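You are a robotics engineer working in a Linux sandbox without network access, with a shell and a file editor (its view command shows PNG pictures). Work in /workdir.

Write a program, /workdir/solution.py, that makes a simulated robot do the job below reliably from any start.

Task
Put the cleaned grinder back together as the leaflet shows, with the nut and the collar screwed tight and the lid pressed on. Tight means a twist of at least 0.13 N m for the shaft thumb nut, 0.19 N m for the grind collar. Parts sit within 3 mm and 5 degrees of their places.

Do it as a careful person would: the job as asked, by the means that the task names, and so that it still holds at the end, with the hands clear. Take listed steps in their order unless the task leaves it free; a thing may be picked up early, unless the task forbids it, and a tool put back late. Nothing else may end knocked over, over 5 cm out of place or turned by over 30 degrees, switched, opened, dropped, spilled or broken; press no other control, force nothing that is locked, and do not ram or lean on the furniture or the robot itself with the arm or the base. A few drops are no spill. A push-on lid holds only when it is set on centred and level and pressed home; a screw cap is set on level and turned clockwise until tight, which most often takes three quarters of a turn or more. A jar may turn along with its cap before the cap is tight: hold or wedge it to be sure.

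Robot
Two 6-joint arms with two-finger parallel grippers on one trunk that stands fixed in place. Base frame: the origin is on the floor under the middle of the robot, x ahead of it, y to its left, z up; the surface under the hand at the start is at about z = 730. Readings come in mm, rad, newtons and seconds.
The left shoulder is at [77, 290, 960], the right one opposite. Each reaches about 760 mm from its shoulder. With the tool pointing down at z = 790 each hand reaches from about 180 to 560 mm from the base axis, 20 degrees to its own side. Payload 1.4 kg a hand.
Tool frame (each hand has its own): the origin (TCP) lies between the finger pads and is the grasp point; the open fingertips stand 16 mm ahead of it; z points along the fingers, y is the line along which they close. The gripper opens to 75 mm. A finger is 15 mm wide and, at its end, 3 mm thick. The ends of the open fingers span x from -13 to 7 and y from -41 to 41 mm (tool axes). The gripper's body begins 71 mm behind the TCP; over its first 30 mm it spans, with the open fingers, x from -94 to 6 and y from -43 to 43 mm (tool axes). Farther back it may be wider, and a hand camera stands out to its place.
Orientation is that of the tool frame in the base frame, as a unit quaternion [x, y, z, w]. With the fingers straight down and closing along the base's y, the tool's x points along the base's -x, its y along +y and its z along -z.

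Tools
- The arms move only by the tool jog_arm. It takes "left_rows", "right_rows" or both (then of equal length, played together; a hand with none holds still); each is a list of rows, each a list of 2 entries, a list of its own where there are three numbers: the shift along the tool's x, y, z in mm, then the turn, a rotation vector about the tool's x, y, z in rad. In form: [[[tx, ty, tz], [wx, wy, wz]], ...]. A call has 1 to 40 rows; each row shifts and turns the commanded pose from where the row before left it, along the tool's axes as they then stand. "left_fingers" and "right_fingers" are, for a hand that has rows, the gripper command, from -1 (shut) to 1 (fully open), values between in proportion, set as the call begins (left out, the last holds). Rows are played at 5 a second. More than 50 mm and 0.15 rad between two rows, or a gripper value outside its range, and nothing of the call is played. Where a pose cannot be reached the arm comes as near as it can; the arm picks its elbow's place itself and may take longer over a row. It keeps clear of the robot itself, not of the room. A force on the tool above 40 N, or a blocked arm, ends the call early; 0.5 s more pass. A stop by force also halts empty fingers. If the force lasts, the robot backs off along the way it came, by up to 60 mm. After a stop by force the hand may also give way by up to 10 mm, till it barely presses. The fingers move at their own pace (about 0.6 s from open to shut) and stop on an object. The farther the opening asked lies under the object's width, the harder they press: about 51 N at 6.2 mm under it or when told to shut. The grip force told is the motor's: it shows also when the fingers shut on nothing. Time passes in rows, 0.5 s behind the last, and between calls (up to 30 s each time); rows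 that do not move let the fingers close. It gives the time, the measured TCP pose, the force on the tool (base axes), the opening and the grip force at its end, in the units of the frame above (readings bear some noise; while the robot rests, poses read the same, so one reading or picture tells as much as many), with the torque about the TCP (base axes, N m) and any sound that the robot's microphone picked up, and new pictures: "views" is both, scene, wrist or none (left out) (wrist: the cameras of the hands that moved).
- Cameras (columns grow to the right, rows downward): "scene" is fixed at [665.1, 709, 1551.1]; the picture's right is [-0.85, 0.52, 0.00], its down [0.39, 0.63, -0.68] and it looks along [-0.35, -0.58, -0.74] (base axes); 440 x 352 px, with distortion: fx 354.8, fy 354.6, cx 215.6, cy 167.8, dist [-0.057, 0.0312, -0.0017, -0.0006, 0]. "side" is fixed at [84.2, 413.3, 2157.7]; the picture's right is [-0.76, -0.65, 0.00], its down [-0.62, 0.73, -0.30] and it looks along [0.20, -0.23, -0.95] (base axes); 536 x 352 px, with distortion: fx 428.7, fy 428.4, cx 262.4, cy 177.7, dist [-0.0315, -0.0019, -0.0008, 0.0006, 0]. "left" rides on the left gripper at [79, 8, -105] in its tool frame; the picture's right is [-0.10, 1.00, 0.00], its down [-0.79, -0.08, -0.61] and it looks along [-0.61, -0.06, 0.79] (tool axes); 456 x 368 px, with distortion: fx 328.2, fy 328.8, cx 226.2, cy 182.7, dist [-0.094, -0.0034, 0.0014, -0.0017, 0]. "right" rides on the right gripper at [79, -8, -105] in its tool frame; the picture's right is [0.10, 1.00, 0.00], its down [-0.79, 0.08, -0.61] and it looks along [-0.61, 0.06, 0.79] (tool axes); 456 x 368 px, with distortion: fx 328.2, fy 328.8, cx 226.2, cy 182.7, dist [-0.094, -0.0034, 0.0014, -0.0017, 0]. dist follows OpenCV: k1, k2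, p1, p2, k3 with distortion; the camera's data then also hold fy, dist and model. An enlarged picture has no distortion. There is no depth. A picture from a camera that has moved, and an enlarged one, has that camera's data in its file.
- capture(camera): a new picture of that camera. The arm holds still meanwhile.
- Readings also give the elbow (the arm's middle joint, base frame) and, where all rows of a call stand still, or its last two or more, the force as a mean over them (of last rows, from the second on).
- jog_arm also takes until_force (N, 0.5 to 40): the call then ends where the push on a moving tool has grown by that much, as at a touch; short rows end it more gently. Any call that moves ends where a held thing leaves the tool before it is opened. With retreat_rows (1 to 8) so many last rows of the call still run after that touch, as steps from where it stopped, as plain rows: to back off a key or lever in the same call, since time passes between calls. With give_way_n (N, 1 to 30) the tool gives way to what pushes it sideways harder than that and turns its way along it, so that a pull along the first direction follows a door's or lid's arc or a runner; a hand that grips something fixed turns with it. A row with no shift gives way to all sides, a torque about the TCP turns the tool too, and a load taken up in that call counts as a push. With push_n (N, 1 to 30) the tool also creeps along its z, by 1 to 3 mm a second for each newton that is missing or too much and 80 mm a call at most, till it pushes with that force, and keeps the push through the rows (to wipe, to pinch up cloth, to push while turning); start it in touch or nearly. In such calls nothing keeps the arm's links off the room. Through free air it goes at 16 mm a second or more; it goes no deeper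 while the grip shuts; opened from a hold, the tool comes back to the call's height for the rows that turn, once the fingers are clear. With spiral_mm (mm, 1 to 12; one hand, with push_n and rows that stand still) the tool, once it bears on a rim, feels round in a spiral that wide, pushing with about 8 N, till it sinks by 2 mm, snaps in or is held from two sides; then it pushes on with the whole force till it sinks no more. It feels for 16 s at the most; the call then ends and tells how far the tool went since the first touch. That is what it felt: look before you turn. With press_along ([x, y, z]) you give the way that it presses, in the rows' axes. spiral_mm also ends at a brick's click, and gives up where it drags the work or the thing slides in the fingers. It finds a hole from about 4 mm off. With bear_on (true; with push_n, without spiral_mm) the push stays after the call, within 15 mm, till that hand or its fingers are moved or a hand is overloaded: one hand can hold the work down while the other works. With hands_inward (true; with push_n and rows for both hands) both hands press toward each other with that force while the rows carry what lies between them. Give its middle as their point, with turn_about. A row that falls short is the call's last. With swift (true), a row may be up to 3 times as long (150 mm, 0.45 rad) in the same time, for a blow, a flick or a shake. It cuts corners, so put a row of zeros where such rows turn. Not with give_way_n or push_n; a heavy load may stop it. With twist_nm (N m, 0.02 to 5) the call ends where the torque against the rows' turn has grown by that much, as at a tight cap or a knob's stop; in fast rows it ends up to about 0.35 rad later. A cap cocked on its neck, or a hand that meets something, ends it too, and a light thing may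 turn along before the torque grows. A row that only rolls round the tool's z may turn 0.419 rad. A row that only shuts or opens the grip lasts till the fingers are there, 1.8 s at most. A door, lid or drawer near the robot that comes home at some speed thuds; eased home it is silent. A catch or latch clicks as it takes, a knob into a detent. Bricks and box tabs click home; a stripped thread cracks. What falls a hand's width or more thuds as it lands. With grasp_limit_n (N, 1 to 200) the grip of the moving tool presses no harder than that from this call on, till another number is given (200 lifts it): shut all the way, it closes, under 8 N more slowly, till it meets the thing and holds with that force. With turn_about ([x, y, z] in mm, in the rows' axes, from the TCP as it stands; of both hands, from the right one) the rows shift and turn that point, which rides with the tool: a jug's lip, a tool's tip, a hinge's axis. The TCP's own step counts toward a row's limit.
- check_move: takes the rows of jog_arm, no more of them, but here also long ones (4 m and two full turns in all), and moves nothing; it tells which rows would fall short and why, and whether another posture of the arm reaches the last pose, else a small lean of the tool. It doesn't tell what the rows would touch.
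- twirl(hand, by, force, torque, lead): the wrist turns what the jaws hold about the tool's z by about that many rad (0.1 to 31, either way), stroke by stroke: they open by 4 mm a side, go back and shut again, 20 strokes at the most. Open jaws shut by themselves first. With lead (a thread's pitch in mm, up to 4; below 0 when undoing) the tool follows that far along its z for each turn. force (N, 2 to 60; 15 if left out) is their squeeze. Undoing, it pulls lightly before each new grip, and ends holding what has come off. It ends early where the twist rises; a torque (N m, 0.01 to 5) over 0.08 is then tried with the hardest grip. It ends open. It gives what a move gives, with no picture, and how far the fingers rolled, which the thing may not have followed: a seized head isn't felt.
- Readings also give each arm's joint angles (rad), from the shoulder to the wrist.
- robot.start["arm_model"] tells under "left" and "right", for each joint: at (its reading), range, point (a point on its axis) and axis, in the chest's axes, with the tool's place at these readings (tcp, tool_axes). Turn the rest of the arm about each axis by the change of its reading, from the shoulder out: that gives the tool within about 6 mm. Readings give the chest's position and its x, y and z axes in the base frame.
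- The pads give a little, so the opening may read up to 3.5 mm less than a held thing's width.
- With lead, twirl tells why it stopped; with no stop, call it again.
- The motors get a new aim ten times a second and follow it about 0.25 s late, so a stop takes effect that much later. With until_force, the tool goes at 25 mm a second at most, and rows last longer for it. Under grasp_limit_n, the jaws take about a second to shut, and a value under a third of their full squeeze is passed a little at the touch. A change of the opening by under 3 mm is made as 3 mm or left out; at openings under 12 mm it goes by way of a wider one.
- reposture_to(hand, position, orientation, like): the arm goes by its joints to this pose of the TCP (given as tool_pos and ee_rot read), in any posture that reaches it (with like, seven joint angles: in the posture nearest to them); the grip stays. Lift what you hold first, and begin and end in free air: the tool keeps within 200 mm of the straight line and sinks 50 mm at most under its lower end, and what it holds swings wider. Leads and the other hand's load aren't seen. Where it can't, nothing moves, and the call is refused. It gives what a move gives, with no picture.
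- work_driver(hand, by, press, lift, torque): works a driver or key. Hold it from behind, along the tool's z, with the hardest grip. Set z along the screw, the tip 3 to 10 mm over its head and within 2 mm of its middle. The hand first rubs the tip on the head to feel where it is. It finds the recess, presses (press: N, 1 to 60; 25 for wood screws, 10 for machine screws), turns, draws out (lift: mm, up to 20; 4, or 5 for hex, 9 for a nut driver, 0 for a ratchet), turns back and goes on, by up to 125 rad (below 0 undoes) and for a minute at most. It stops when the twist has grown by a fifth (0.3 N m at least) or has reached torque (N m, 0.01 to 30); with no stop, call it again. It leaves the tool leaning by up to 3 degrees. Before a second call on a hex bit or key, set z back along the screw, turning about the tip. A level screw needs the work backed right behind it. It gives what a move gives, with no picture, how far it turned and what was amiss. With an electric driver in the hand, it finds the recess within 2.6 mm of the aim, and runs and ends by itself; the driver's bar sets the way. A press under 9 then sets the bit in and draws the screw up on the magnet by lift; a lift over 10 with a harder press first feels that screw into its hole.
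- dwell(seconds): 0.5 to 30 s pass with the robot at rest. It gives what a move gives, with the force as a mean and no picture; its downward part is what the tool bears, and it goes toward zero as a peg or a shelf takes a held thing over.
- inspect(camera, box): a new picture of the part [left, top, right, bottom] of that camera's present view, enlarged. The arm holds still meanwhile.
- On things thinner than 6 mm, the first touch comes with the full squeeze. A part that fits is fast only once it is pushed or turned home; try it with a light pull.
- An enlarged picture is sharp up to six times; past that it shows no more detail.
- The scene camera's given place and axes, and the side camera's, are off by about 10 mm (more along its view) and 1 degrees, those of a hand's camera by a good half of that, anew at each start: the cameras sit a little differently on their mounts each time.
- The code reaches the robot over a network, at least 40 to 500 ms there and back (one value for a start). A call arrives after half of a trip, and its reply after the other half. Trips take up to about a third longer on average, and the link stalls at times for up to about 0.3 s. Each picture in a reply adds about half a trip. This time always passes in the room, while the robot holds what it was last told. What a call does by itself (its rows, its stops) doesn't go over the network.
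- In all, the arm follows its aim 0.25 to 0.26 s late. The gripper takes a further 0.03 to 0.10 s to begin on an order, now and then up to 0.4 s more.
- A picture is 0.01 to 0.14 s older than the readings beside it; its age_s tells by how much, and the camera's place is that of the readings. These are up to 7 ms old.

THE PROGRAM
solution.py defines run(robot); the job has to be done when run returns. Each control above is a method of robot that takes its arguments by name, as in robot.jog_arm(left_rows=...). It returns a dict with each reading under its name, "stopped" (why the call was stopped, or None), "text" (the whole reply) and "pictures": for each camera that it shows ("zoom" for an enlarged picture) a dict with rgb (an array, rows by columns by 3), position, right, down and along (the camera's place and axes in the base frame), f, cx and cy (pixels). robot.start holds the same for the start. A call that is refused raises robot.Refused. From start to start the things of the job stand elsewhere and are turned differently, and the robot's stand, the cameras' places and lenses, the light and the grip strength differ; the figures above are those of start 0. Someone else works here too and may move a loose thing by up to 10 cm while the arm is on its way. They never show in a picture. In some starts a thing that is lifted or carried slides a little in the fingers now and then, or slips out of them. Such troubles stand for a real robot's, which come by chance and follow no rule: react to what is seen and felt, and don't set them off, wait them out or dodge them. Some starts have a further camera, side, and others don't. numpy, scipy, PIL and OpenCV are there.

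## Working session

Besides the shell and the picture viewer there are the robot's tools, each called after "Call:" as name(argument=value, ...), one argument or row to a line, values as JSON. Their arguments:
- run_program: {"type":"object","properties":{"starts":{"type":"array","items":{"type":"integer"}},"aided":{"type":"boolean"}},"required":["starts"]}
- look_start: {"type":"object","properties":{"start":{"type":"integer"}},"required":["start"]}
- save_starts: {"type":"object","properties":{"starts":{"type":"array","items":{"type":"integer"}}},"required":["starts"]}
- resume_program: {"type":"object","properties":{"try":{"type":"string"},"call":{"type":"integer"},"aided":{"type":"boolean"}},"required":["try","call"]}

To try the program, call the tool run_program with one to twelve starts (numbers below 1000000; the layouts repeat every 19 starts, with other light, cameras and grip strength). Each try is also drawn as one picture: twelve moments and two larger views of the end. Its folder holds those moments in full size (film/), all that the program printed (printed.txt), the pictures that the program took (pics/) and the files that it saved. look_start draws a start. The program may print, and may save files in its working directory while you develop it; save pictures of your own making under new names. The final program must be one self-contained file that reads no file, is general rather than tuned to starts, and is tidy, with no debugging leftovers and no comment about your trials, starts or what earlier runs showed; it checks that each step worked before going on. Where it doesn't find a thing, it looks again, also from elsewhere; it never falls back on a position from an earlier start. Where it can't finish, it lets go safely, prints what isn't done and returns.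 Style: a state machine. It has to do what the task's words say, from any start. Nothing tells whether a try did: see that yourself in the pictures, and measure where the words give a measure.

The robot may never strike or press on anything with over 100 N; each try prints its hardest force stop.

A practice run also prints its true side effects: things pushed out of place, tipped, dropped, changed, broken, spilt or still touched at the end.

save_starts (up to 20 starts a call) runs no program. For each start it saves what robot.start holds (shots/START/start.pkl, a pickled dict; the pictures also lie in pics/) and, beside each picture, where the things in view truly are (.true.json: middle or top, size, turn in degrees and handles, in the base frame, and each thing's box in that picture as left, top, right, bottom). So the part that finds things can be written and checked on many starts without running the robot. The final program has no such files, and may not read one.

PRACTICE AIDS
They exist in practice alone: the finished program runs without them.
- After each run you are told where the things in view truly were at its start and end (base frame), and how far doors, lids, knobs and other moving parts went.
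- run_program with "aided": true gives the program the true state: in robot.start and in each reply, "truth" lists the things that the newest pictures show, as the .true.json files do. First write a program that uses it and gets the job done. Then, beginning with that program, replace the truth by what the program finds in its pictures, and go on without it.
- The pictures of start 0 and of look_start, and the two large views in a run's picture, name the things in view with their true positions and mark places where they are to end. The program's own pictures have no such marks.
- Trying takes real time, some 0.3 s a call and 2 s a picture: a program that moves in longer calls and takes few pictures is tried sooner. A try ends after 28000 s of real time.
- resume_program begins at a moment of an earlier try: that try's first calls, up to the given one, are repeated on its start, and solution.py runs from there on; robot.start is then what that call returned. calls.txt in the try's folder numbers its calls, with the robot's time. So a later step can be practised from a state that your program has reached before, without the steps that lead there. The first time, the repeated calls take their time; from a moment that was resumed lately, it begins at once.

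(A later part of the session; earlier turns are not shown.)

```bash
cd /workdir; cat src/f_arm.py src/g_room.py
```

```text
# ---------------------------------------------------------------- the arms

class Setback(Exception):
    """A step did not work out; the state machine decides what to do next."""


def probes(shape):
    """Points on a shape's edges, as balls without size."""
    points = shape.points[::max(1, len(shape.points) // 150)]
    return np.c_[points, np.zeros(len(points))]


def moved(frame, balls):
    return np.c_[apply(frame, balls[:, :3]), balls[:, 3]]


class Arm:
    """One arm: where its hand truly is, and how it is moved.

    `q` are the joint angles as read.  The errors between them and the true pose are the stand's
    shift and turn, an offset for each joint, the sag of four joints, and a drift for the rest.
    """

    DRIFT = np.array([0.8, 0.8, 0.8, 0.002, 0.002, 0.002])
    ERRORS = np.r_[8, 8, 5, 0.015, 0.015, 0.01, 0.002, 0.01, 0.01, 0.05, 0.05, 0.05, 5e-4, 5e-4, 0.005, 0.006, DRIFT]
    SAG = (0.0006, 0.0003, 0.006, 0.015)
    STIFFNESS = np.array([80, 80, 80, 10, 10, 10])
    MASSES = np.array([1.47, 0.98, 0.47, 0.4, 0.7])
    LAG = np.array([2, 4, 5, 3, 3, 3]) * 1e-3
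    WIND_UP = np.array([24, 48, 36, 36, 36, 36]) * 1e-3
    GIRTH = [45] * 10 + [55, 48]
    RUN_UP = 22.0

    def __init__(self, robot, side, belief):
        self.robot, self.side, self.belief = robot, side, belief
        self.chain = Chain(robot.start["arm_model"][side], np.round(robot.start["chest position"]))
        self.span = belief.add(np.r_[np.zeros(12), self.SAG, np.zeros(6)], self.ERRORS)
        self.told = self.aim = self.told_in(robot.start)
        self.adrift, self.load, self.play, self.bias, self.played = True, None, 0.0, np.zeros(3), 0
        self.read(robot.start)
        belief.constrain(self.jacobian()[:3], apply(inverse(self.frame), self.told[:3, 3]), [5] * 3)
        outward = np.sign(self.chain.base[1])
        self.home = hand_down(self.chain.base * (1, 1, 0) + (300, 130 * outward, 1000), 0.4 * outward, 15 * DEG)
        self.lens = robot.start["pictures"][side]
        mount = inverse(self.told) @ camera_frame(self.lens)
        self.camera = Thing(belief, "camera", mount, (3.6, 3.6, 7.7, 0.007, 0.007, 0.007), self)
        self.fingers = Thing(belief, "fingers", np.eye(4), (0.1, 0.1, 0.1, 0.002, 0.002, 0.002), self)

    def told_in(self, reply):
        return pose(Rotation.from_quat(reply[f"{self.side}_ee_rot"]).as_matrix(), reply[f"{self.side}_tool_pos"])

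    def read(self, reply):
        self.angles = reply[f"{self.side}_joint angles"]
        self.gap = float(reply[f"{self.side}_finger_gap"])
        self.torque = np.array(reply[f"{self.side}_wrist_torque"])
        self.note(self.told_in(reply))

    def note(self, told):
        distance, angle = gap_between(self.told, told)
        if distance + 250 * angle > 0.3:
            self.belief.fade(slice(self.span.stop - 6, self.span.stop),
                             math.exp(-(distance + 250 * angle + 2) / 120), self.DRIFT)
        self.told = told
        self.q, aimed = self.chain.solve(told), self.chain.solve(self.aim)
        if self.q is None:
            self.q = np.array(self.angles)[Chain.JOINTS]
        if aimed is not None and not self.adrift:
            self.play = -0.002 * np.clip((aimed[0] - self.q[0]) / 0.003, -1, 1)

    # The error model

    def weights(self, q):
        """Torques of gravity on the four joints that sag."""
        points, axes, tool = self.chain.links(q)
        wrist = apply(tool, self.chain.wrist)
        centres = np.array([(points[1] + points[2]) / 2, 0.55 * points[2] + 0.45 * points[3],
                            (points[3] + wrist) / 2, wrist, apply(tool, (-44, 0, -100))])
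        arms = [self.MASSES[j - 1:] @ (centres[j - 1:] - points[j]) for j in range(1, 5)]
        return (np.cross(arms, -9.81e-3 * UP) * axes[1:5]).sum(axis=1)

    def bend(self, q):
        errors = self.belief.mean[self.span]
        return errors[6:12] + np.r_[self.play, errors[12:16] * self.weights(q), 0]

    def ends(self):
        """The errors before and behind the joints, as poses."""
        errors, base = self.belief.mean[self.span], self.chain.base
        return shift(*base) @ twist(errors[:6]) @ shift(*-base), twist(errors[16:])

    def frame_at(self, q):
        stand, drift = self.ends()
        return stand @ self.chain.forward(q + self.bend(q)) @ drift

    @property
    def frame(self):
        return self.frame_at(self.q)

    def joints_for(self, frame):
        """The readings at which the hand truly has this pose; None out of reach."""
        stand, drift = self.ends()
        true = self.chain.solve(inverse(stand) @ frame @ inverse(drift))
        return None if true is None else true - self.bend(true - self.belief.mean[self.span][6:12])

    def jacobian(self):
        points, axes, tool = self.chain.links(self.q + self.bend(self.q))
        joints = adjoint(inverse(tool)) @ np.c_[np.cross(points, axes), axes].T
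        result = np.zeros((6, len(self.belief.mean)))
        result[:, self.span] = np.c_[adjoint(inverse(tool) @ shift(*self.chain.base)), joints,
                                     joints[:, 1:5] * self.weights(self.q), np.eye(6)]
        return result

    def balls(self, q, gap=None, frame=None):
        """The arm as balls (x, y, z, radius): coarse and as read, or, given a gap, with the true hand in detail."""
        points, _, tool = self.chain.links(q)
        frame = tool if gap is None else frame
        links = np.vstack([np.linspace(points[1], points[2], 6), np.linspace(points[2], points[3], 6)[1:], points[4]])
        hand = COARSE_HAND if gap is None else hand_balls(round(gap))
        return np.vstack([np.c_[links, self.GIRTH], moved(frame, hand)])

    def load_balls(self):
        return moved(self.load.local, probes(self.load.shape)) if self.load else None

    # Moving

    def rows(self, aims):
        """Rows of jog_arm through these commanded poses, and the pose after each."""
        rows, poses = [], [self.aim]
        for aim in aims:
            start = poses[-1]
            distance, angle = gap_between(start, aim)
            count = max(1, math.ceil(distance / 48), math.ceil(angle / 0.145))
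            for k in range(count):
                poses.append(between(start, aim, (k + 1) / count))
                step = untwist(inverse(poses[-2]) @ poses[-1])
                rows.append([step[:3].tolist(), step[3:].tolist()])
        return rows, poses[1:]

    def jog(self, aims, gap=None, **options):
        """Play commanded poses.  Returns the last reply; `adrift` tells that the aim is no longer known."""
        rows, poses = self.rows(aims)
        self.played += len(rows)
        if gap is not None:
            options[f"{self.side}_fingers"] = float(np.clip(gap / 37.5 - 1, -1, 1))
        for i in range(0, len(rows), 40):
            reply = self.robot.jog_arm(**{f"{self.side}_rows": rows[i:i + 40]}, **options)
            cut_short = bool(reply["stopped"]) or "out of reach" in reply["text"]
            self.aim = poses[:i + 40][-1]
            self.adrift = self.adrift or cut_short or "push_n" in options
            self.read(reply)
            if cut_short or "push_n" in options:
                self.aim = self.told
                break
        return reply

    def follow(self, path, gap=None, **options):
        """Play joint angles; a move that is cut short is a setback."""
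        reply = self.jog([self.chain.forward(q) for q in path], gap, **options)
        if reply["stopped"] or "out of reach" in reply["text"]:
            raise Setback(f"the {self.side} arm was stopped: {reply['stopped'] or 'out of reach'}")

    def paced(self, path):
        """A closely spaced path thinned to rows as long as allowed, slowing toward both ends."""
        path = np.vstack([self.q, path])
        poses = [self.chain.forward(q) for q in path]
        lengths = np.cumsum([0] + [max(np.divide(gap_between(a, b), (46, 0.14))) for a, b in zip(poses, poses[1:])])
        marks = np.cumsum(np.r_[0.5, np.ones(math.ceil(lengths[-1] + 0.1) - 1), 0.4, 0.15, 0])
        return np.array([np.interp(marks * lengths[-1] / marks[-1], lengths, joint) for joint in path.T]).T

    def objection(self, path):
        """Why the robot would not go through these joint angles; empty if it would."""
        poses = [self.aim] + [self.chain.forward(q) for q in path[::math.ceil(len(path) / 40)]]
        steps = [untwist(inverse(a) @ b) for a, b in zip(poses, poses[1:])]
        try:
            reply = self.robot.check_move(**{f"{self.side}_rows": [[s[:3].tolist(), s[3:].tolist()] for s in steps]})
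        except self.robot.Refused:
            return ""
        return reply.get(f"{self.side} hand would fall short") or ""

    def regain(self):
        """In free air: make sure of the commanded pose, which is lost at a stop and creeps over many rows."""
        if self.adrift or self.played > 150:
            self.aim = self.told if self.adrift else self.aim
            try:
                self.read(self.robot.reposture_to(
                    hand=self.side, position=self.aim[:3, 3].tolist(), like=list(self.angles),
                    orientation=Rotation.from_matrix(self.aim[:3, :3]).as_quat().tolist()))
                self.adrift, self.played = False, 0
            except self.robot.Refused:
                pass

    def grip(self, gap, force=200):
        self.jog([self.aim], gap, grasp_limit_n=force)

    def line(self, goal, way, heights):
        """Joint angles for poses that lie back from a goal by these heights."""
        path = [self.joints_for(shift(*(np.asarray(way) * height)) @ goal) for height in heights]
        if min(self.chain.slack(q) for q in path) < 0:
            raise Setback(f"the {self.side} arm cannot reach there")

    def glide(self, goal, way, gain, **options):
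        """Come in to a pose against the direction `way`, with each joint turning one way so that its lag repeats.

        What the hand misses by is made up for in the next glide.
        """
        shares = np.array([0.5, 1, 1, 0.7, 0.4, 0.15, 0, 0, 0])
        path = self.line(shift(*self.bias) @ goal, way, self.RUN_UP * np.array([0.7, 1, 1, 0.85, 0.7, 0.5, 0.3, 0.12, 0]))
        signs = np.where(path[-1] - path[1] > -2e-3, 1, -1)
        extra = signs * np.maximum(self.WIND_UP - signs * (path[-1] - path[1]), 0)
        back = (self.frame[:3, 3] - goal[:3, 3]) @ way
        out = self.line(goal, way, np.arange(back + 8, 6, 8)) if back < -2 else []
        self.follow([*out, *(path - shares[:, None] * extra + signs * self.LAG)], **options)
        self.bias = self.bias + gain * np.clip(goal[:3, 3] - self.frame[:3, 3], -4, 4)

    def advance(self, goal, step=3.0, **options):
        """Go straight on to a pose near by, keeping the lag that the joints have."""
        count = math.ceil(gap_between(self.frame, goal)[0] / step)
        offset = goal[:3, 3] - self.frame[:3, 3]
        path = self.line(self.frame, offset, np.arange(count + 1) / count)
        self.follow(path[1:] - path[0] + self.chain.solve(self.aim), **options)

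    def settle(self, goal, within):
        """Go on to a pose near by, and nudge the hand till it is there along its own x and z."""
        for _ in range(4):
            self.advance(goal, 4)
            if norm(apply(inverse(self.frame), goal[:3, 3]) * (1, 0.4, 1)) < within:
                break

    def line_up(self, goal, way, height, within, look=lambda: None, **options):
        """Come to rest at a height over goal(), at most `within` to its side, with the joints ready to go on."""
        looked = None
        for gain in (0.8, 0.5, 0.4, 0.4):
            self.glide(shift(*(height * way)) @ goal(), way, gain, **options)
            if looked is None or gap_between(looked, self.frame)[0] > 3:
                looked = self.frame
                look()
            if norm(np.cross(goal()[:3, 3] - self.frame[:3, 3], way)) < within:
                break
            within *= 1.25

    def slide(self, offset, step=10.0, gap=None, **options):
        """Move straight by an offset in the base frame."""
        count = math.ceil(norm(offset) / step)
        path = self.line(self.frame, offset, np.arange(1, count + 1) / count)
        self.follow(path + self.LAG * np.clip((path[-1] - self.q) / 0.01, -1, 1), gap, **options)

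    def withdraw(self, way, length):
        """Move away in a direction, drawing the hand back as well where the reach is short."""
        for back in (0, 0.7, 2, 10):
            offset = length * unit(way - back * self.frame[:3, 2])
            if self.chain.slack(self.joints_for(shift(*offset) @ self.frame)) > 0:
                return self.slide(offset)

    def wiggle(self, goal, radius):
        """Lean toward a goal while circling ever wider about its upright, and come back to it."""
        shares = np.r_[np.linspace(0.3, 1, 18), np.linspace(1, 0, 9), 0]
        angles = np.arange(len(shares)) * 0.8
        offsets = radius * shares[:, None] * np.c_[np.cos(angles), np.sin(angles), 0 * angles]
        self.follow([self.line(goal, offset, [1])[0] for offset in offsets])

    def lean(self, point, force):
        """How far the joints are told to go on so that a point of the hand presses with a force."""
        points, axes, _ = self.chain.links(self.q)
        torques = (np.cross(apply(self.told, point) - points, force) * axes).sum(axis=1) / 1000
        return torques * (1 / self.STIFFNESS + np.r_[0, self.SAG, 0])


# ---------------------------------------------------------------- keeping clear

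class Room:
    """What one arm has to keep clear of: the table, the things, the robot's trunk and the other arm."""

    MARGIN = 14.0

    def __init__(self, arm, placed, other=None):
        """`placed` are (shape, pose) pairs, `other` the balls of the other arm."""
        self.arm, self.other = arm, other
        self.solids = [(shape, inverse(frame)) for shape, frame in placed]
        self.centres = np.array([apply(frame, (shape.low + shape.high) / 2) for shape, frame in placed]).reshape(-1, 3)
        self.radii = np.array([norm(shape.high - shape.low) / 2 for shape, _ in placed])

    def around(self, balls, cap=MARGIN):
        """The least distance from the balls to the table and the things."""
        least = min(cap, (balls[:, 2] - balls[:, 3]).min() - TABLE)
        apart = cdist(self.centres, balls[:, :3]) - balls[:, 3] - self.radii[:, None]
        for i in np.nonzero((apart < least).any(axis=1))[0]:
            (shape, back), near = self.solids[i], balls[apart[i] < max(least, 0)]
            if len(near):
                distance = shape.distance(apply(back, near[:, :3]), max(least, 0) + near[:, 3].max() + 1)
                least = min(least, (distance - near[:, 3]).min())
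        return float(least)

    def from_robot(self, q):
        """The least distance from the robot's stand and from the other arm."""
        balls = self.arm.balls(q)[6:]
        least = (SHAPES["trunk"].distance(balls[:, :3], 120) - balls[:, 3]).min() + 6
        if self.other is not None:
            least = min(least, (cdist(balls[:, :3], self.other[:, :3]) - balls[:, 3:] - self.other[:, 3]).min())
        return float(least)

    def clearance(self, q, gap, load=None, cap=MARGIN, frame=None):
        """The room round the arm at these joint angles; `load` are the balls of what it holds."""
        frame = self.arm.frame_at(q) if frame is None else frame
        balls = self.arm.balls(q, gap, frame)
        if load is not None:
            balls = np.vstack([balls, moved(frame, load)])
        return min(self.around(balls, cap), self.from_robot(q))

    def at(self, frame, gap, load=None, cap=MARGIN, slack=0.04):
        """The room round the arm with the hand at a pose; far below zero out of reach."""
        q = self.arm.joints_for(frame)
        return self.clearance(q, gap, load, cap, frame) if self.arm.chain.slack(q) > slack else -100.0

    def routes(self, goal, gap, load=None):
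        """Clear ways from where the arm is to a goal, as closely spaced joint angles; the plainest first."""
        chain, start = self.arm.chain, self.arm.q
        ends = [(chain.forward(q)[:3, 3], self.clearance(q, gap, load)) for q in (start, goal)]

        def steps(a, b):
            return np.linspace(a, b, 2 + int(np.abs((b - a) * (30, 30, 25, 17, 14, 10)).max()))[1:]

        def free(q):
            place = chain.forward(q)[:3, 3]
            need = min([self.MARGIN] + [room + 0.15 * norm(place - end) for end, room in ends]) - 1.5
            return chain.slack(q) > 0 and self.clearance(q, gap, load) >= need

        def raised(q, by):
            if not by:
                return q
            tool = chain.forward(q)
            inward = unit(np.r_[(chain.base - tool[:3, 3])[:2], 0])
            tries = [chain.solve(shift(*(by * (UP + k * inward))) @ tool) for k in (0, 0.4, 0.8)]
            return next((q for q in tries if chain.slack(q) > 0.02), q - by / 450 * np.array([0, 1, 0, 0, 0, 0]))

        rises = sorted(itertools.product((0, 40, 90, 150, 220, 290), repeat=2), key=sum)
        ways = itertools.chain(
            ([raised(start, a), raised(goal, b)] for a, b in rises),
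            ([raised(start, a), raised((start + goal) / 2, 150) + RANDOM.normal(0, 0.3, 6), raised(goal, b)]
             for a, b in RANDOM.choice((0, 40, 90, 150), (80, 2))))
        tested = {}
        for way in ways:
            legs = [(a, b) for a, b in zip([start, *way], [*way, goal]) if a is not b]
            for a, b in legs:
                key = a.tobytes() + b.tobytes()
                if key not in tested:
                    tested[key] = all(free(q) for q in RANDOM.permutation(steps(a, b)))
                if not tested[key]:
                    break
            else:
                yield np.vstack([steps(a, b) for a, b in legs])
```

```bash
cd /workdir; cat src/h_bench.py src/i_skills.py
```

```text
# ---------------------------------------------------------------- the bench: looking and travelling

class Bench:
    """Both arms, the things on the table, and what the hand cameras tell about them."""

    SHARPEST = 6.5

    def __init__(self, robot):
        self.robot, self.belief = robot, Belief()
        self.arms = [Arm(robot, side, self.belief) for side in ("left", "right")]
        self.things = []
        for arm in self.arms:
            self.calibrate(arm, robot.start["pictures"][arm.side])

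    def other(self, arm):
        return self.arms[1 - self.arms.index(arm)]

    def add(self, kind, frame, spread):
        self.things.append(Thing(self.belief, kind, frame, spread))
        return self.things[-1]

    def room(self, arm, skip=(), also=(), alone=False):
        other = self.other(arm)
        placed = [(thing.shape, thing.frame) for thing in self.things if thing is not arm.load and thing not in skip]
        return Room(arm, placed + list(also), None if alone else other.balls(other.q))

    def go(self, arm, frame, gap=None):
        """Bring the hand to a pose through free air.  Tells whether there was a way."""
        arm.regain()
        goal, room = arm.joints_for(frame), self.room(arm)
        if arm.chain.slack(goal) < 0:
            raise Setback(f"the {arm.side} arm cannot reach there")
        for path in itertools.islice(room.routes(goal, max(gap or 0, arm.gap), arm.load_balls()), 0, 24, 3):
            path = arm.paced(path)
            if min(room.from_robot(q) for q in path) > 32 or not arm.objection(path):
                arm.bias = np.zeros(3)
                arm.follow(path, gap)
                return True
        return False

    def park(self, arm):
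        return gap_between(arm.frame, arm.home)[0] > 30 and self.go(arm, arm.home)

    def travel(self, arm, frame, gap=None):
        """Bring the hand to a pose; the other arm makes way if it has to."""
        goal = arm.joints_for(frame)
        if goal is not None and self.room(arm).from_robot(goal) < min(30, self.room(arm, alone=True).from_robot(goal)):
            self.park(self.other(arm))
        if not (self.go(arm, frame, gap) or self.park(self.other(arm)) and self.go(arm, frame, gap)):
            raise Setback(f"no clear way for the {arm.side} arm")

    # Pictures

    def snap(self, arm, points=None, spare=0.0):
        """A picture from a hand, enlarged so that it just holds these points with some millimetres to spare."""
        lens = arm.lens
        size, middle = np.array(lens["rgb"].shape[1::-1]), np.array([lens["cx"], lens["cy"]])
        box = np.r_[0, 0, size]
        if points is not None:
            local = apply(inverse(arm.camera.frame), points)
            depth = max(float(np.median(local[:, 2])), 50.0)
            flat = np.clip(local[:, :2] / np.maximum(local[:, 2:], 20), -0.8, 0.8)
            uv = middle + lens["f"] * flat * (1 + lens["dist"][0] * (flat ** 2).sum(axis=1, keepdims=True))
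            low, high = uv.min(axis=0) - spare * lens["f"] / depth, uv.max(axis=0) + spare * lens["f"] / depth
            low, high = np.clip(low, 0, size), np.clip(high, 0, size)
            half = size / 2 * min(1, max(((high - low) / size).max(), lens["f"] / depth / self.SHARPEST, 1 / 6))
            centre = np.clip((low + high) / 2, half, size - half)
            box = np.r_[centre - half, centre + half]
        picture = self.robot.inspect(camera=arm.side, box=np.round(box).astype(int).tolist())["pictures"]["zoom"]
        arm.note(camera_frame(picture) @ inverse(arm.camera.anchor))
        return View(picture, arm.camera.frame)

    def covers(self, but=None, hands=None):
        """What may hide a thing, as (shape, pose, margin)."""
        things = [(thing.shape, thing.frame, 0.3) for thing in self.things if thing is not but and thing.kind != "board"]
        hands = [(hand_shape(round(arm.gap)), arm.frame, 0.8) for arm in (self.arms if hands is None else hands)]
        return things + hands + [(SHAPES["trunk"], np.eye(4), 2.0)]

    def fit(self, view, camera, thing, shape=None, covers=None, least=0.45):
        """Find a thing near where it is expected and take that in.  Returns the fit, or None."""
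        view.frame = camera.frame
        shape, frame = shape or thing.shape, thing.frame
        covers = self.covers(thing) if covers is None else covers
        points = view.edges(shape, frame, covers)[0]
        if len(points) < 12:
            return None
        centre, size = points.mean(axis=0), 2 * norm(points.std(axis=0))
        ray = centre - apply(inverse(frame), view.eye)
        noise = variance([0.1] * 3 + [0.001 + 0.25 / size] * 3, centre)
        noise[:3, :3] += np.outer(ray, ray) * (0.003 if thing.kind in ("body", "fingers") else 0.004 + 0.2 / size) ** 2
        frame, cov = thing.apparent(ray), self.belief.doubt(thing, camera, ray) + noise
        there = adjoint(shift(*-centre))[:3]
        there, along = there @ cov @ there.T, unit(ray)
        across = np.eye(3) - np.outer(along, along)
        reach, depth = 3 * math.sqrt(np.linalg.eigvalsh(across @ there @ across)[-1]), math.sqrt(along @ there @ along)
        depths = (0, -1.3 * depth, 1.3 * depth) if depth * size * view.scale(frame[:3, 3]) ** 2 > 4 * view.f else (0,)
        guesses = [frame @ shift(*(along * d)) @ turn for d in depths
                   for turn in variants(shape, cov, centre * (0, 0, 1) if shape.period < TURN else centre)]
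        starts = [frame]
        if reach * view.scale(apply(frame, centre)) > 4 or len(guesses) > 1:
            guesses = [guesses[i] for i in RANDOM.permutation(len(guesses))[:150]]
            starts += search(view, shape, guesses, reach, covers, keep=3 + len(guesses) // 15)
        stiffness = np.linalg.inv(cov)
        fits = [refine(view, shape, start, stiffness, frame, covers) for start in starts]
        misses = [untwist(inverse(frame) @ fit.frame) for fit in fits]
        merits = [fit.score - 0.004 * miss @ stiffness @ miss for fit, miss in zip(fits, misses)]
        best = fits[int(np.argmax(merits))]
        if max(merits) < least:
            return None
        self.belief.observe(thing, camera, ray, inverse(view.frame) @ best.frame, best.info, noise)
        return best

    def calibrate(self, arm, picture):
        """Learn where the camera sits from the fingers that it sees."""
        return self.fit(View(picture), arm.camera, arm.fingers, hand_shape(round(arm.gap, 1)), ())

    def sight(self, arm, things, points=None, spare=6.0):
        """Look at things, and tell for each whether it was found."""
        if points is None:
            points = np.vstack([apply(thing.frame, thing.shape.points) for thing in things])
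        spread = max(math.sqrt(np.diag(self.belief.doubt(thing, arm.camera))[:3].max()) for thing in things)
        view = self.snap(arm, points, spare + 2.5 * spread)
        return [self.fit(view, arm.camera, thing) for thing in things]

    def showing(self, points, eye, but=None, hands=()):
        """The share of these points that no thing and none of these hands hides from a place."""
        hidden = np.zeros(len(points), bool)
        for shape, frame, margin in self.covers(but, hands):
            back = inverse(frame)
            hidden[~hidden] = shape.hides(apply(back, points[~hidden]), apply(back, eye), margin)
        return 1 - hidden.mean()

    def in_sight(self, arm, thing):
        """Whether enough of a thing should show to a hand's camera."""
        points = apply(thing.frame, probes(thing.shape)[::3, :3])
        local = apply(inverse(arm.camera.frame), points)
        inside = (np.abs(local[:, :2]) < local[:, 2:] * (0.66, 0.53)).all(axis=1)
        return inside.mean() > 0.5 and inside.mean() * self.showing(points[inside], arm.camera.frame[:3, 3], thing, self.arms) > 0.35

    def viewpoint(self, arm, point, distances, merit, pitches=(15, 0, 30, 42, -15), apart=24):
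        """The best clear pose with the camera on a point, a little below the fingertips; merit(eye) is 0 to 1."""
        room, radial = self.room(arm), heading(point - arm.chain.base)
        choices = sorted((0.12 * i + 0.04 * k + 0.1 * abs(yaw), distance, pitch, radial + yaw)
                         for i, distance in enumerate(distances) for k, pitch in enumerate(pitches)
                         for yaw in np.arange(-90, 91, 15) * DEG)
        best, most = None, -0.3
        for cost, distance, pitch, yaw in choices:
            if 1 - cost <= most:
                break
            frame = hand_down(point, yaw, pitch * DEG) @ shift(*-apply(arm.camera.local, distance * unit((0, -0.2, 1))))
            if room.at(frame, arm.gap, arm.load_balls(), 25) >= 24 and room.from_robot(arm.joints_for(frame)) > apart:
                worth = merit(apply(frame, arm.camera.local[:3, 3]))
                if worth > 0.2 and worth - cost > most:
                    best, most = frame, worth - cost
        return best

    def visit(self, arm, thing, distances=(190, 250, 330)):
        """Go where a thing shows well, and look at it."""
        points = apply(thing.frame, probes(thing.shape)[::4, :3])
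        frame = self.viewpoint(arm, thing.middle, distances, lambda eye: self.showing(points, eye, thing))
        if frame is None:
            return None
        self.travel(arm, frame)
        return self.sight(arm, [thing])[0]


# ---------------------------------------------------------------- taking and seating parts

@dataclass
class Recipe:
    """How a part is held and where it belongs, in the grinder body's frame."""

    width: float
    pads: tuple
    seat: tuple
    guide: float
    drop: float = 1.0
    force: float = 200
    turns: int = 24
    rest: float = 0.0


RECIPES = {
    "cup": Recipe(53, (48, 52), (89.9, 0, 24), 3, force=25),
    "chute": Recipe(21.5, (33, 30, 36), (84.7, 0, 89.4), 14, turns=1),
    "sweeper": Recipe(17.2, (9.6, 10.4, 11.2), (0, 0, 130), 44, 15),
    "cone": Recipe(30, (6, 8, 10), (0, 0, 142), 32, 10),
    "spacer": Recipe(16, (2.5, 4, 5), (0, 0, 159), 15, 6),
    "nut": Recipe(18, (6, 8), (0, 0, 163), 11, rest=7.2),
    "spring": Recipe(9, (11, 12.5), (35, 0, 130), 9.2, 5, 20),
    "carrier": Recipe(58, (20, 21.5), (0, 0, 134.8), 15.2, 4, turns=3),
    "ring": Recipe(47, (17.5, 19), (0, 0, 141.7), 17.1, 7),
    "collar": Recipe(55.4, (36, 40), (0, 0, 135), 15, rest=8),
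    "guard": Recipe(12.4, (22, 26), (0, 0, 158), 17, 5),
    "hopper": Recipe(57, (26, 30), (0, 0, 168), 7),
    "bellows": Recipe(56, (26, 30), (0, 0, 198), 6, force=10),
    "lid": Recipe(57, (12.5, 14), (0, 0, 229), 7),
}
CHUTE_GRIP = -14.0


class Lost(Setback):
    """A thing is not where it was."""

    def __init__(self, thing):
        super().__init__(f"the {thing.kind} is not where it was")
        self.thing = thing


@dataclass
class Grasp:
    """A way to take a part: the hand's pose in the part's frame, and how far the fingers open for it."""

    arm: Arm
    local: np.ndarray
    opening: float
    cost: float


def way_out(frame):
    """The direction nearest to straight up in which open fingers leave what is between them."""
    return unit(UP - frame[2, 1] * frame[:3, 1])


class Fitter(Bench):
    """The hands' skills."""

    HOVER = 45.0

    def seats(self, part):
        """The poses, in the body's frame, in which a part is in its place."""
        recipe = RECIPES[part.kind]
        places = [recipe.seat]
        if part.kind == "spring":
            places = [apply(spin(z=slot), recipe.seat) for slot in SLOTS]
            others = [thing.local[:3, 3] for thing in self.things if thing.holder is self.body and thing is not part]
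            places = [place for place in places if all(norm(place - other) > 10 for other in others)]
        first = SLOTS[0] if part.kind == "carrier" else 0
        return [shift(*place) @ spin(z=first + k * TURN / recipe.turns) for place in places for k in range(recipe.turns)]

    def best_seat(self, arm, part, local, room, need):
        """For a hand that holds a part so: (cost, seat, height of letting go), or None without the room needed."""
        recipe, body = RECIPES[part.kind], self.body.frame
        choices = []
        for seat in self.seats(part):
            q = arm.joints_for(body @ seat @ local)
            if arm.chain.slack(q) > 0.05:
                choices.append((0.5 * abs(q[5]) + 0.5 * abs(q[4] - math.pi / 2), len(choices), seat))
        best = None
        for cost, _, seat in sorted(choices):
            if best and cost > best[0] - 0.3:
                break
            for drop in recipe.rest + np.arange(0, recipe.drop + 0.1, max(1, recipe.drop / 5)):
                heights = (drop, drop + 8, recipe.guide + 4)
                space = min(room.at(body @ seat @ shift(z=h) @ local, recipe.width + 5, cap=3) for h in heights)
                if space < -recipe.drop - 1:
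                    break
                total = cost + 0.3 * (3 - space) + 2 * max(0, 1 - space) + 0.05 * drop
                if space > need and (not best or total < best[0]):
                    if room.at(body @ seat @ shift(z=recipe.guide + 8 + arm.RUN_UP) @ local, recipe.width + 5) > 7:
                        best = total, seat, drop
                if space >= 3:
                    break
        return best

    def grasps(self, arm, part):
        """Ways of taking a part that the arm can reach, as (cost, key, pose in the part's frame), cheapest first."""
        recipe, frame, found = RECIPES[part.kind], part.frame, []
        along = CHUTE_GRIP if part.kind == "chute" else 0
        yaws = (0, math.pi) if part.kind == "chute" else np.arange(24) * TURN / 24
        for (k, pad), yaw, pitch in itertools.product(enumerate(recipe.pads), yaws, range(-45, 70, 5)):
            local = hand_down((along, 0, pad), yaw, pitch * DEG) @ shift(*-PAD)
            if (frame @ local)[2, 2] < -0.45:
                q = arm.joints_for(frame @ local)
                slack = arm.chain.slack(q)
                if slack > 0.05:
                    cost = 0.5 * k + abs(pitch - 15) / 25 + 0.3 * abs(q[5]) + 4 * max(0, 0.2 - slack)
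                    found.append((cost, (pad, pitch, round(wrap(yaw, TURN / recipe.turns), 2)), local))
        return sorted(found, key=lambda item: item[0])

    def permitted(self, room, goal):
        """Near its stand the robot itself is asked whether the hand may come down to a pose."""
        path = room.arm.line(goal, way_out(goal), (self.HOVER, 20, -2))
        return min(map(room.from_robot, path)) > 22 or "robot's body" not in room.arm.objection(path)

    def plan_grasp(self, part, arms, onward):
        """The best way to take a part; onward(arm, local) is the cost of what follows, None if it cannot be done."""
        recipe, frame, best = RECIPES[part.kind], part.frame, None
        for arm in arms:
            room, costs = self.room(arm, alone=True), {}
            for cost, key, local in self.grasps(arm, part):
                if best and cost > best.cost - 0.5:
                    break
                if key in costs and costs[key] is None:
                    continue
                goal = frame @ local
                for extra, spare in ((0, 14), (0.5, 7)):
                    opening = min(75, recipe.width + spare)
                    space = room.at(goal, opening, cap=4)
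                    if space > 0.5:
                        space = min(space, *(room.at(shift(*(h * way_out(goal))) @ goal, opening, cap=4)
                                             for h in (10, 25, self.HOVER, self.HOVER + 10)))
                    if space > 0.5:
                        if key not in costs:
                            costs[key] = onward(arm, local)
                        if costs[key] is not None:
                            total = cost + extra + 0.25 * (4 - space) + costs[key]
                            if (not best or total < best.cost) and self.permitted(room, goal):
                                best = Grasp(arm, local, opening, total)
                    if space > 1.5 or space < -6:
                        break
        return best

    def plan_for_seat(self, part, arms=None):
        rooms = {arm: self.room(arm, [part], alone=True) for arm in self.arms}

        def onward(arm, local):
            best = self.best_seat(arm, part, local, rooms[arm], 0.7)
            return best and best[0]

        return self.plan_grasp(part, arms or self.arms, onward)

    def take(self, part, plan):
        """Pick a part up from where it lies; plan(arms) gives the grasp.  Returns the arm that holds it."""
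        recipe, grasp = RECIPES[part.kind], plan(self.arms)
        for look in range(3):
            if not grasp:
                raise Setback(f"no way to take the {part.kind}")
            arm, goal = grasp.arm, part.frame @ grasp.local
            hover = shift(*(self.HOVER * way_out(goal))) @ goal
            distance, angle = gap_between(arm.frame, hover)
            if look and distance < 12 and angle < 0.1:
                break
            self.travel(arm, hover, grasp.opening)
            if self.in_sight(arm, part) and not self.sight(arm, [part])[0]:
                raise Lost(part)
            grasp = plan([arm])
        goal = part.frame @ grasp.local
        way = way_out(goal)
        clear = (apply(part.frame, part.shape.points) @ way).max() - apply(goal, PAD) @ way + 9
        arm.line_up(lambda: part.frame @ grasp.local, way, clear, 0.7 + 0.02 * recipe.width,
                    lambda: recipe.width < 25 and self.in_sight(arm, part) and self.sight(arm, [part]), gap=grasp.opening)
        arm.settle(part.frame @ grasp.local, 1.0 + 0.02 * recipe.width)
        arm.grip(0, recipe.force)
        if abs(arm.gap - recipe.width + 1) > 4:
            raise Setback(f"the fingers missed the {part.kind}")
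        self.hold(arm, part)
        arm.slide(30 * way)
        return arm

    def hold(self, arm, part):
        """The fingers have shut on a part: it has come to their middle."""
        arm.load = part
        pad = apply(inverse(part.frame) @ arm.frame, PAD)
        axis = np.array([CHUTE_GRIP if part.kind == "chute" else 0, 0, pad[2]])
        tipped = angle_between(part.frame[:3, 2], UP) > 0.1
        part.hand_over(arm, (0.4, 0.4, 0.3, 0.03, 0.03, 0.06) * np.array(3 if tipped else 1), axis)
        across = np.r_[part.local[1, :3], 0, 0, 0]
        self.belief.rewrite(part.span, np.eye(len(self.belief.mean))[part.span], 9 * np.outer(across, across))
        jacobian = np.array([part.local[1, :3] @ adjoint(shift(*-axis))[:3], np.r_[0, 0, 0, np.cross(UP, across[:3])]])
        self.belief.constrain(jacobian @ part.jacobian_from(arm), -np.array([apply(part.local, axis)[1], part.local[1, 2]]),
                              (0.2, 0.02))

    def see_held(self, arm, part):
        """Look at a held part and the body; it is sought more widely if it has slid in the fingers."""
        if not self.compare(arm, part):
            part.loosen((2.5, 2.5, 3, 0.2, 0.2, 0.3), apply(inverse(part.local), PAD))
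            if not self.compare(arm, part):
                raise Setback(f"the {part.kind} is not in the fingers as it was")

    def post_watcher(self, arm, part):
        """Bring the other hand's camera where it sees a held part from the side.  Returns that arm, or None."""
        watcher, middle = self.other(arm), part.middle
        points = apply(part.frame, probes(part.shape)[::3, :3])

        def merit(eye):
            angle = angle_between(eye - middle, arm.camera.frame[:3, 3] - middle)
            return min(1, 1.25 * self.showing(points, eye, part, [arm])) ** 1.5 * min(1, math.sin(angle) / 0.75)

        local = apply(inverse(watcher.camera.frame), middle)
        if (150 < local[2] < 340 and angle_between(local, (0, -0.2, 1)) < 0.25 and merit(watcher.camera.frame[:3, 3]) > 0.7
                and self.room(watcher).from_robot(watcher.q) > 30):
            return watcher
        frame = self.viewpoint(watcher, middle, (250, 300, 350), merit, (25, 35, 12, 45), 45)
        return watcher if frame is not None and self.go(watcher, frame, 75) else None

    def compare(self, arm, part):
        """Look at a part and the body in one picture.  Tells whether the part was found."""
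        seat = apply(self.body.frame, RECIPES[part.kind].seat if part.kind in ("cup", "chute") else (0, 0, 135))
        around = seat + 42 * np.array([(1, 0, 0), (-1, 0, 0), (0, 1, 0), (0, -1, 0), (0, 0, -0.4)])
        return self.sight(arm, [self.body, part], np.vstack([apply(part.frame, part.shape.points), around]), 3)[1]

    def offset(self, part, seat):
        """A part's place relative to a seat, and its tilt."""
        relative = inverse(self.body.frame @ seat) @ part.frame
        return relative[:3, 3], angle_between(relative[:3, 2], UP)

    def insert(self, arm, part):
        """Bring a held part down into its place, or onto its thread.  Returns the seat."""
        recipe, clear = RECIPES[part.kind], RECIPES[part.kind].guide + 3
        way = self.body.frame[:3, 2]

        def goal():
            return self.body.frame @ seat @ inverse(part.local)

        for look in range(3):
            best = self.best_seat(arm, part, inverse(part.local), self.room(arm, alone=True), -1.2)
            if not best:
                raise Setback(f"the {part.kind} cannot be seated as it is held")
            _, seat, drop = best
            hover = shift(*((clear + arm.RUN_UP) * way)) @ goal()
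            distance, angle = gap_between(arm.frame, hover)
            if look and distance < 12 and angle < 0.1:
                break
            self.travel(arm, hover)
            self.see_held(arm, part)
        watcher = self.post_watcher(arm, part)
        for _ in range(4):
            arm.line_up(goal, way, clear, 0.8, lambda: [self.compare(camera, part) for camera in (arm, watcher) if camera])
            for height, radius in ((max(recipe.guide - 5, drop), 4), (drop, 2.5)):
                aim = shift(*((height - 2) * way)) @ goal()
                if self.offset(part, seat)[0][2] > height - 1:
                    arm.advance(aim, 2 if height > recipe.guide - 6 else 4)
                if self.offset(part, seat)[0][2] > height + 1:
                    arm.wiggle(shift(*(-2 * way)) @ aim, radius)
                if self.offset(part, seat)[0][2] > height + 1.5:
                    break
            else:
                return seat
            part.loosen((0.5, 0.5, 1, 0.04, 0.04, 0.03), apply(inverse(part.local), PAD))
        raise Setback(f"the {part.kind} does not go in")

    def let_go(self, arm, part, way, rise):
        arm.grip(RECIPES[part.kind].width + 5)
        arm.load = None
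        arm.withdraw(way, rise)
```

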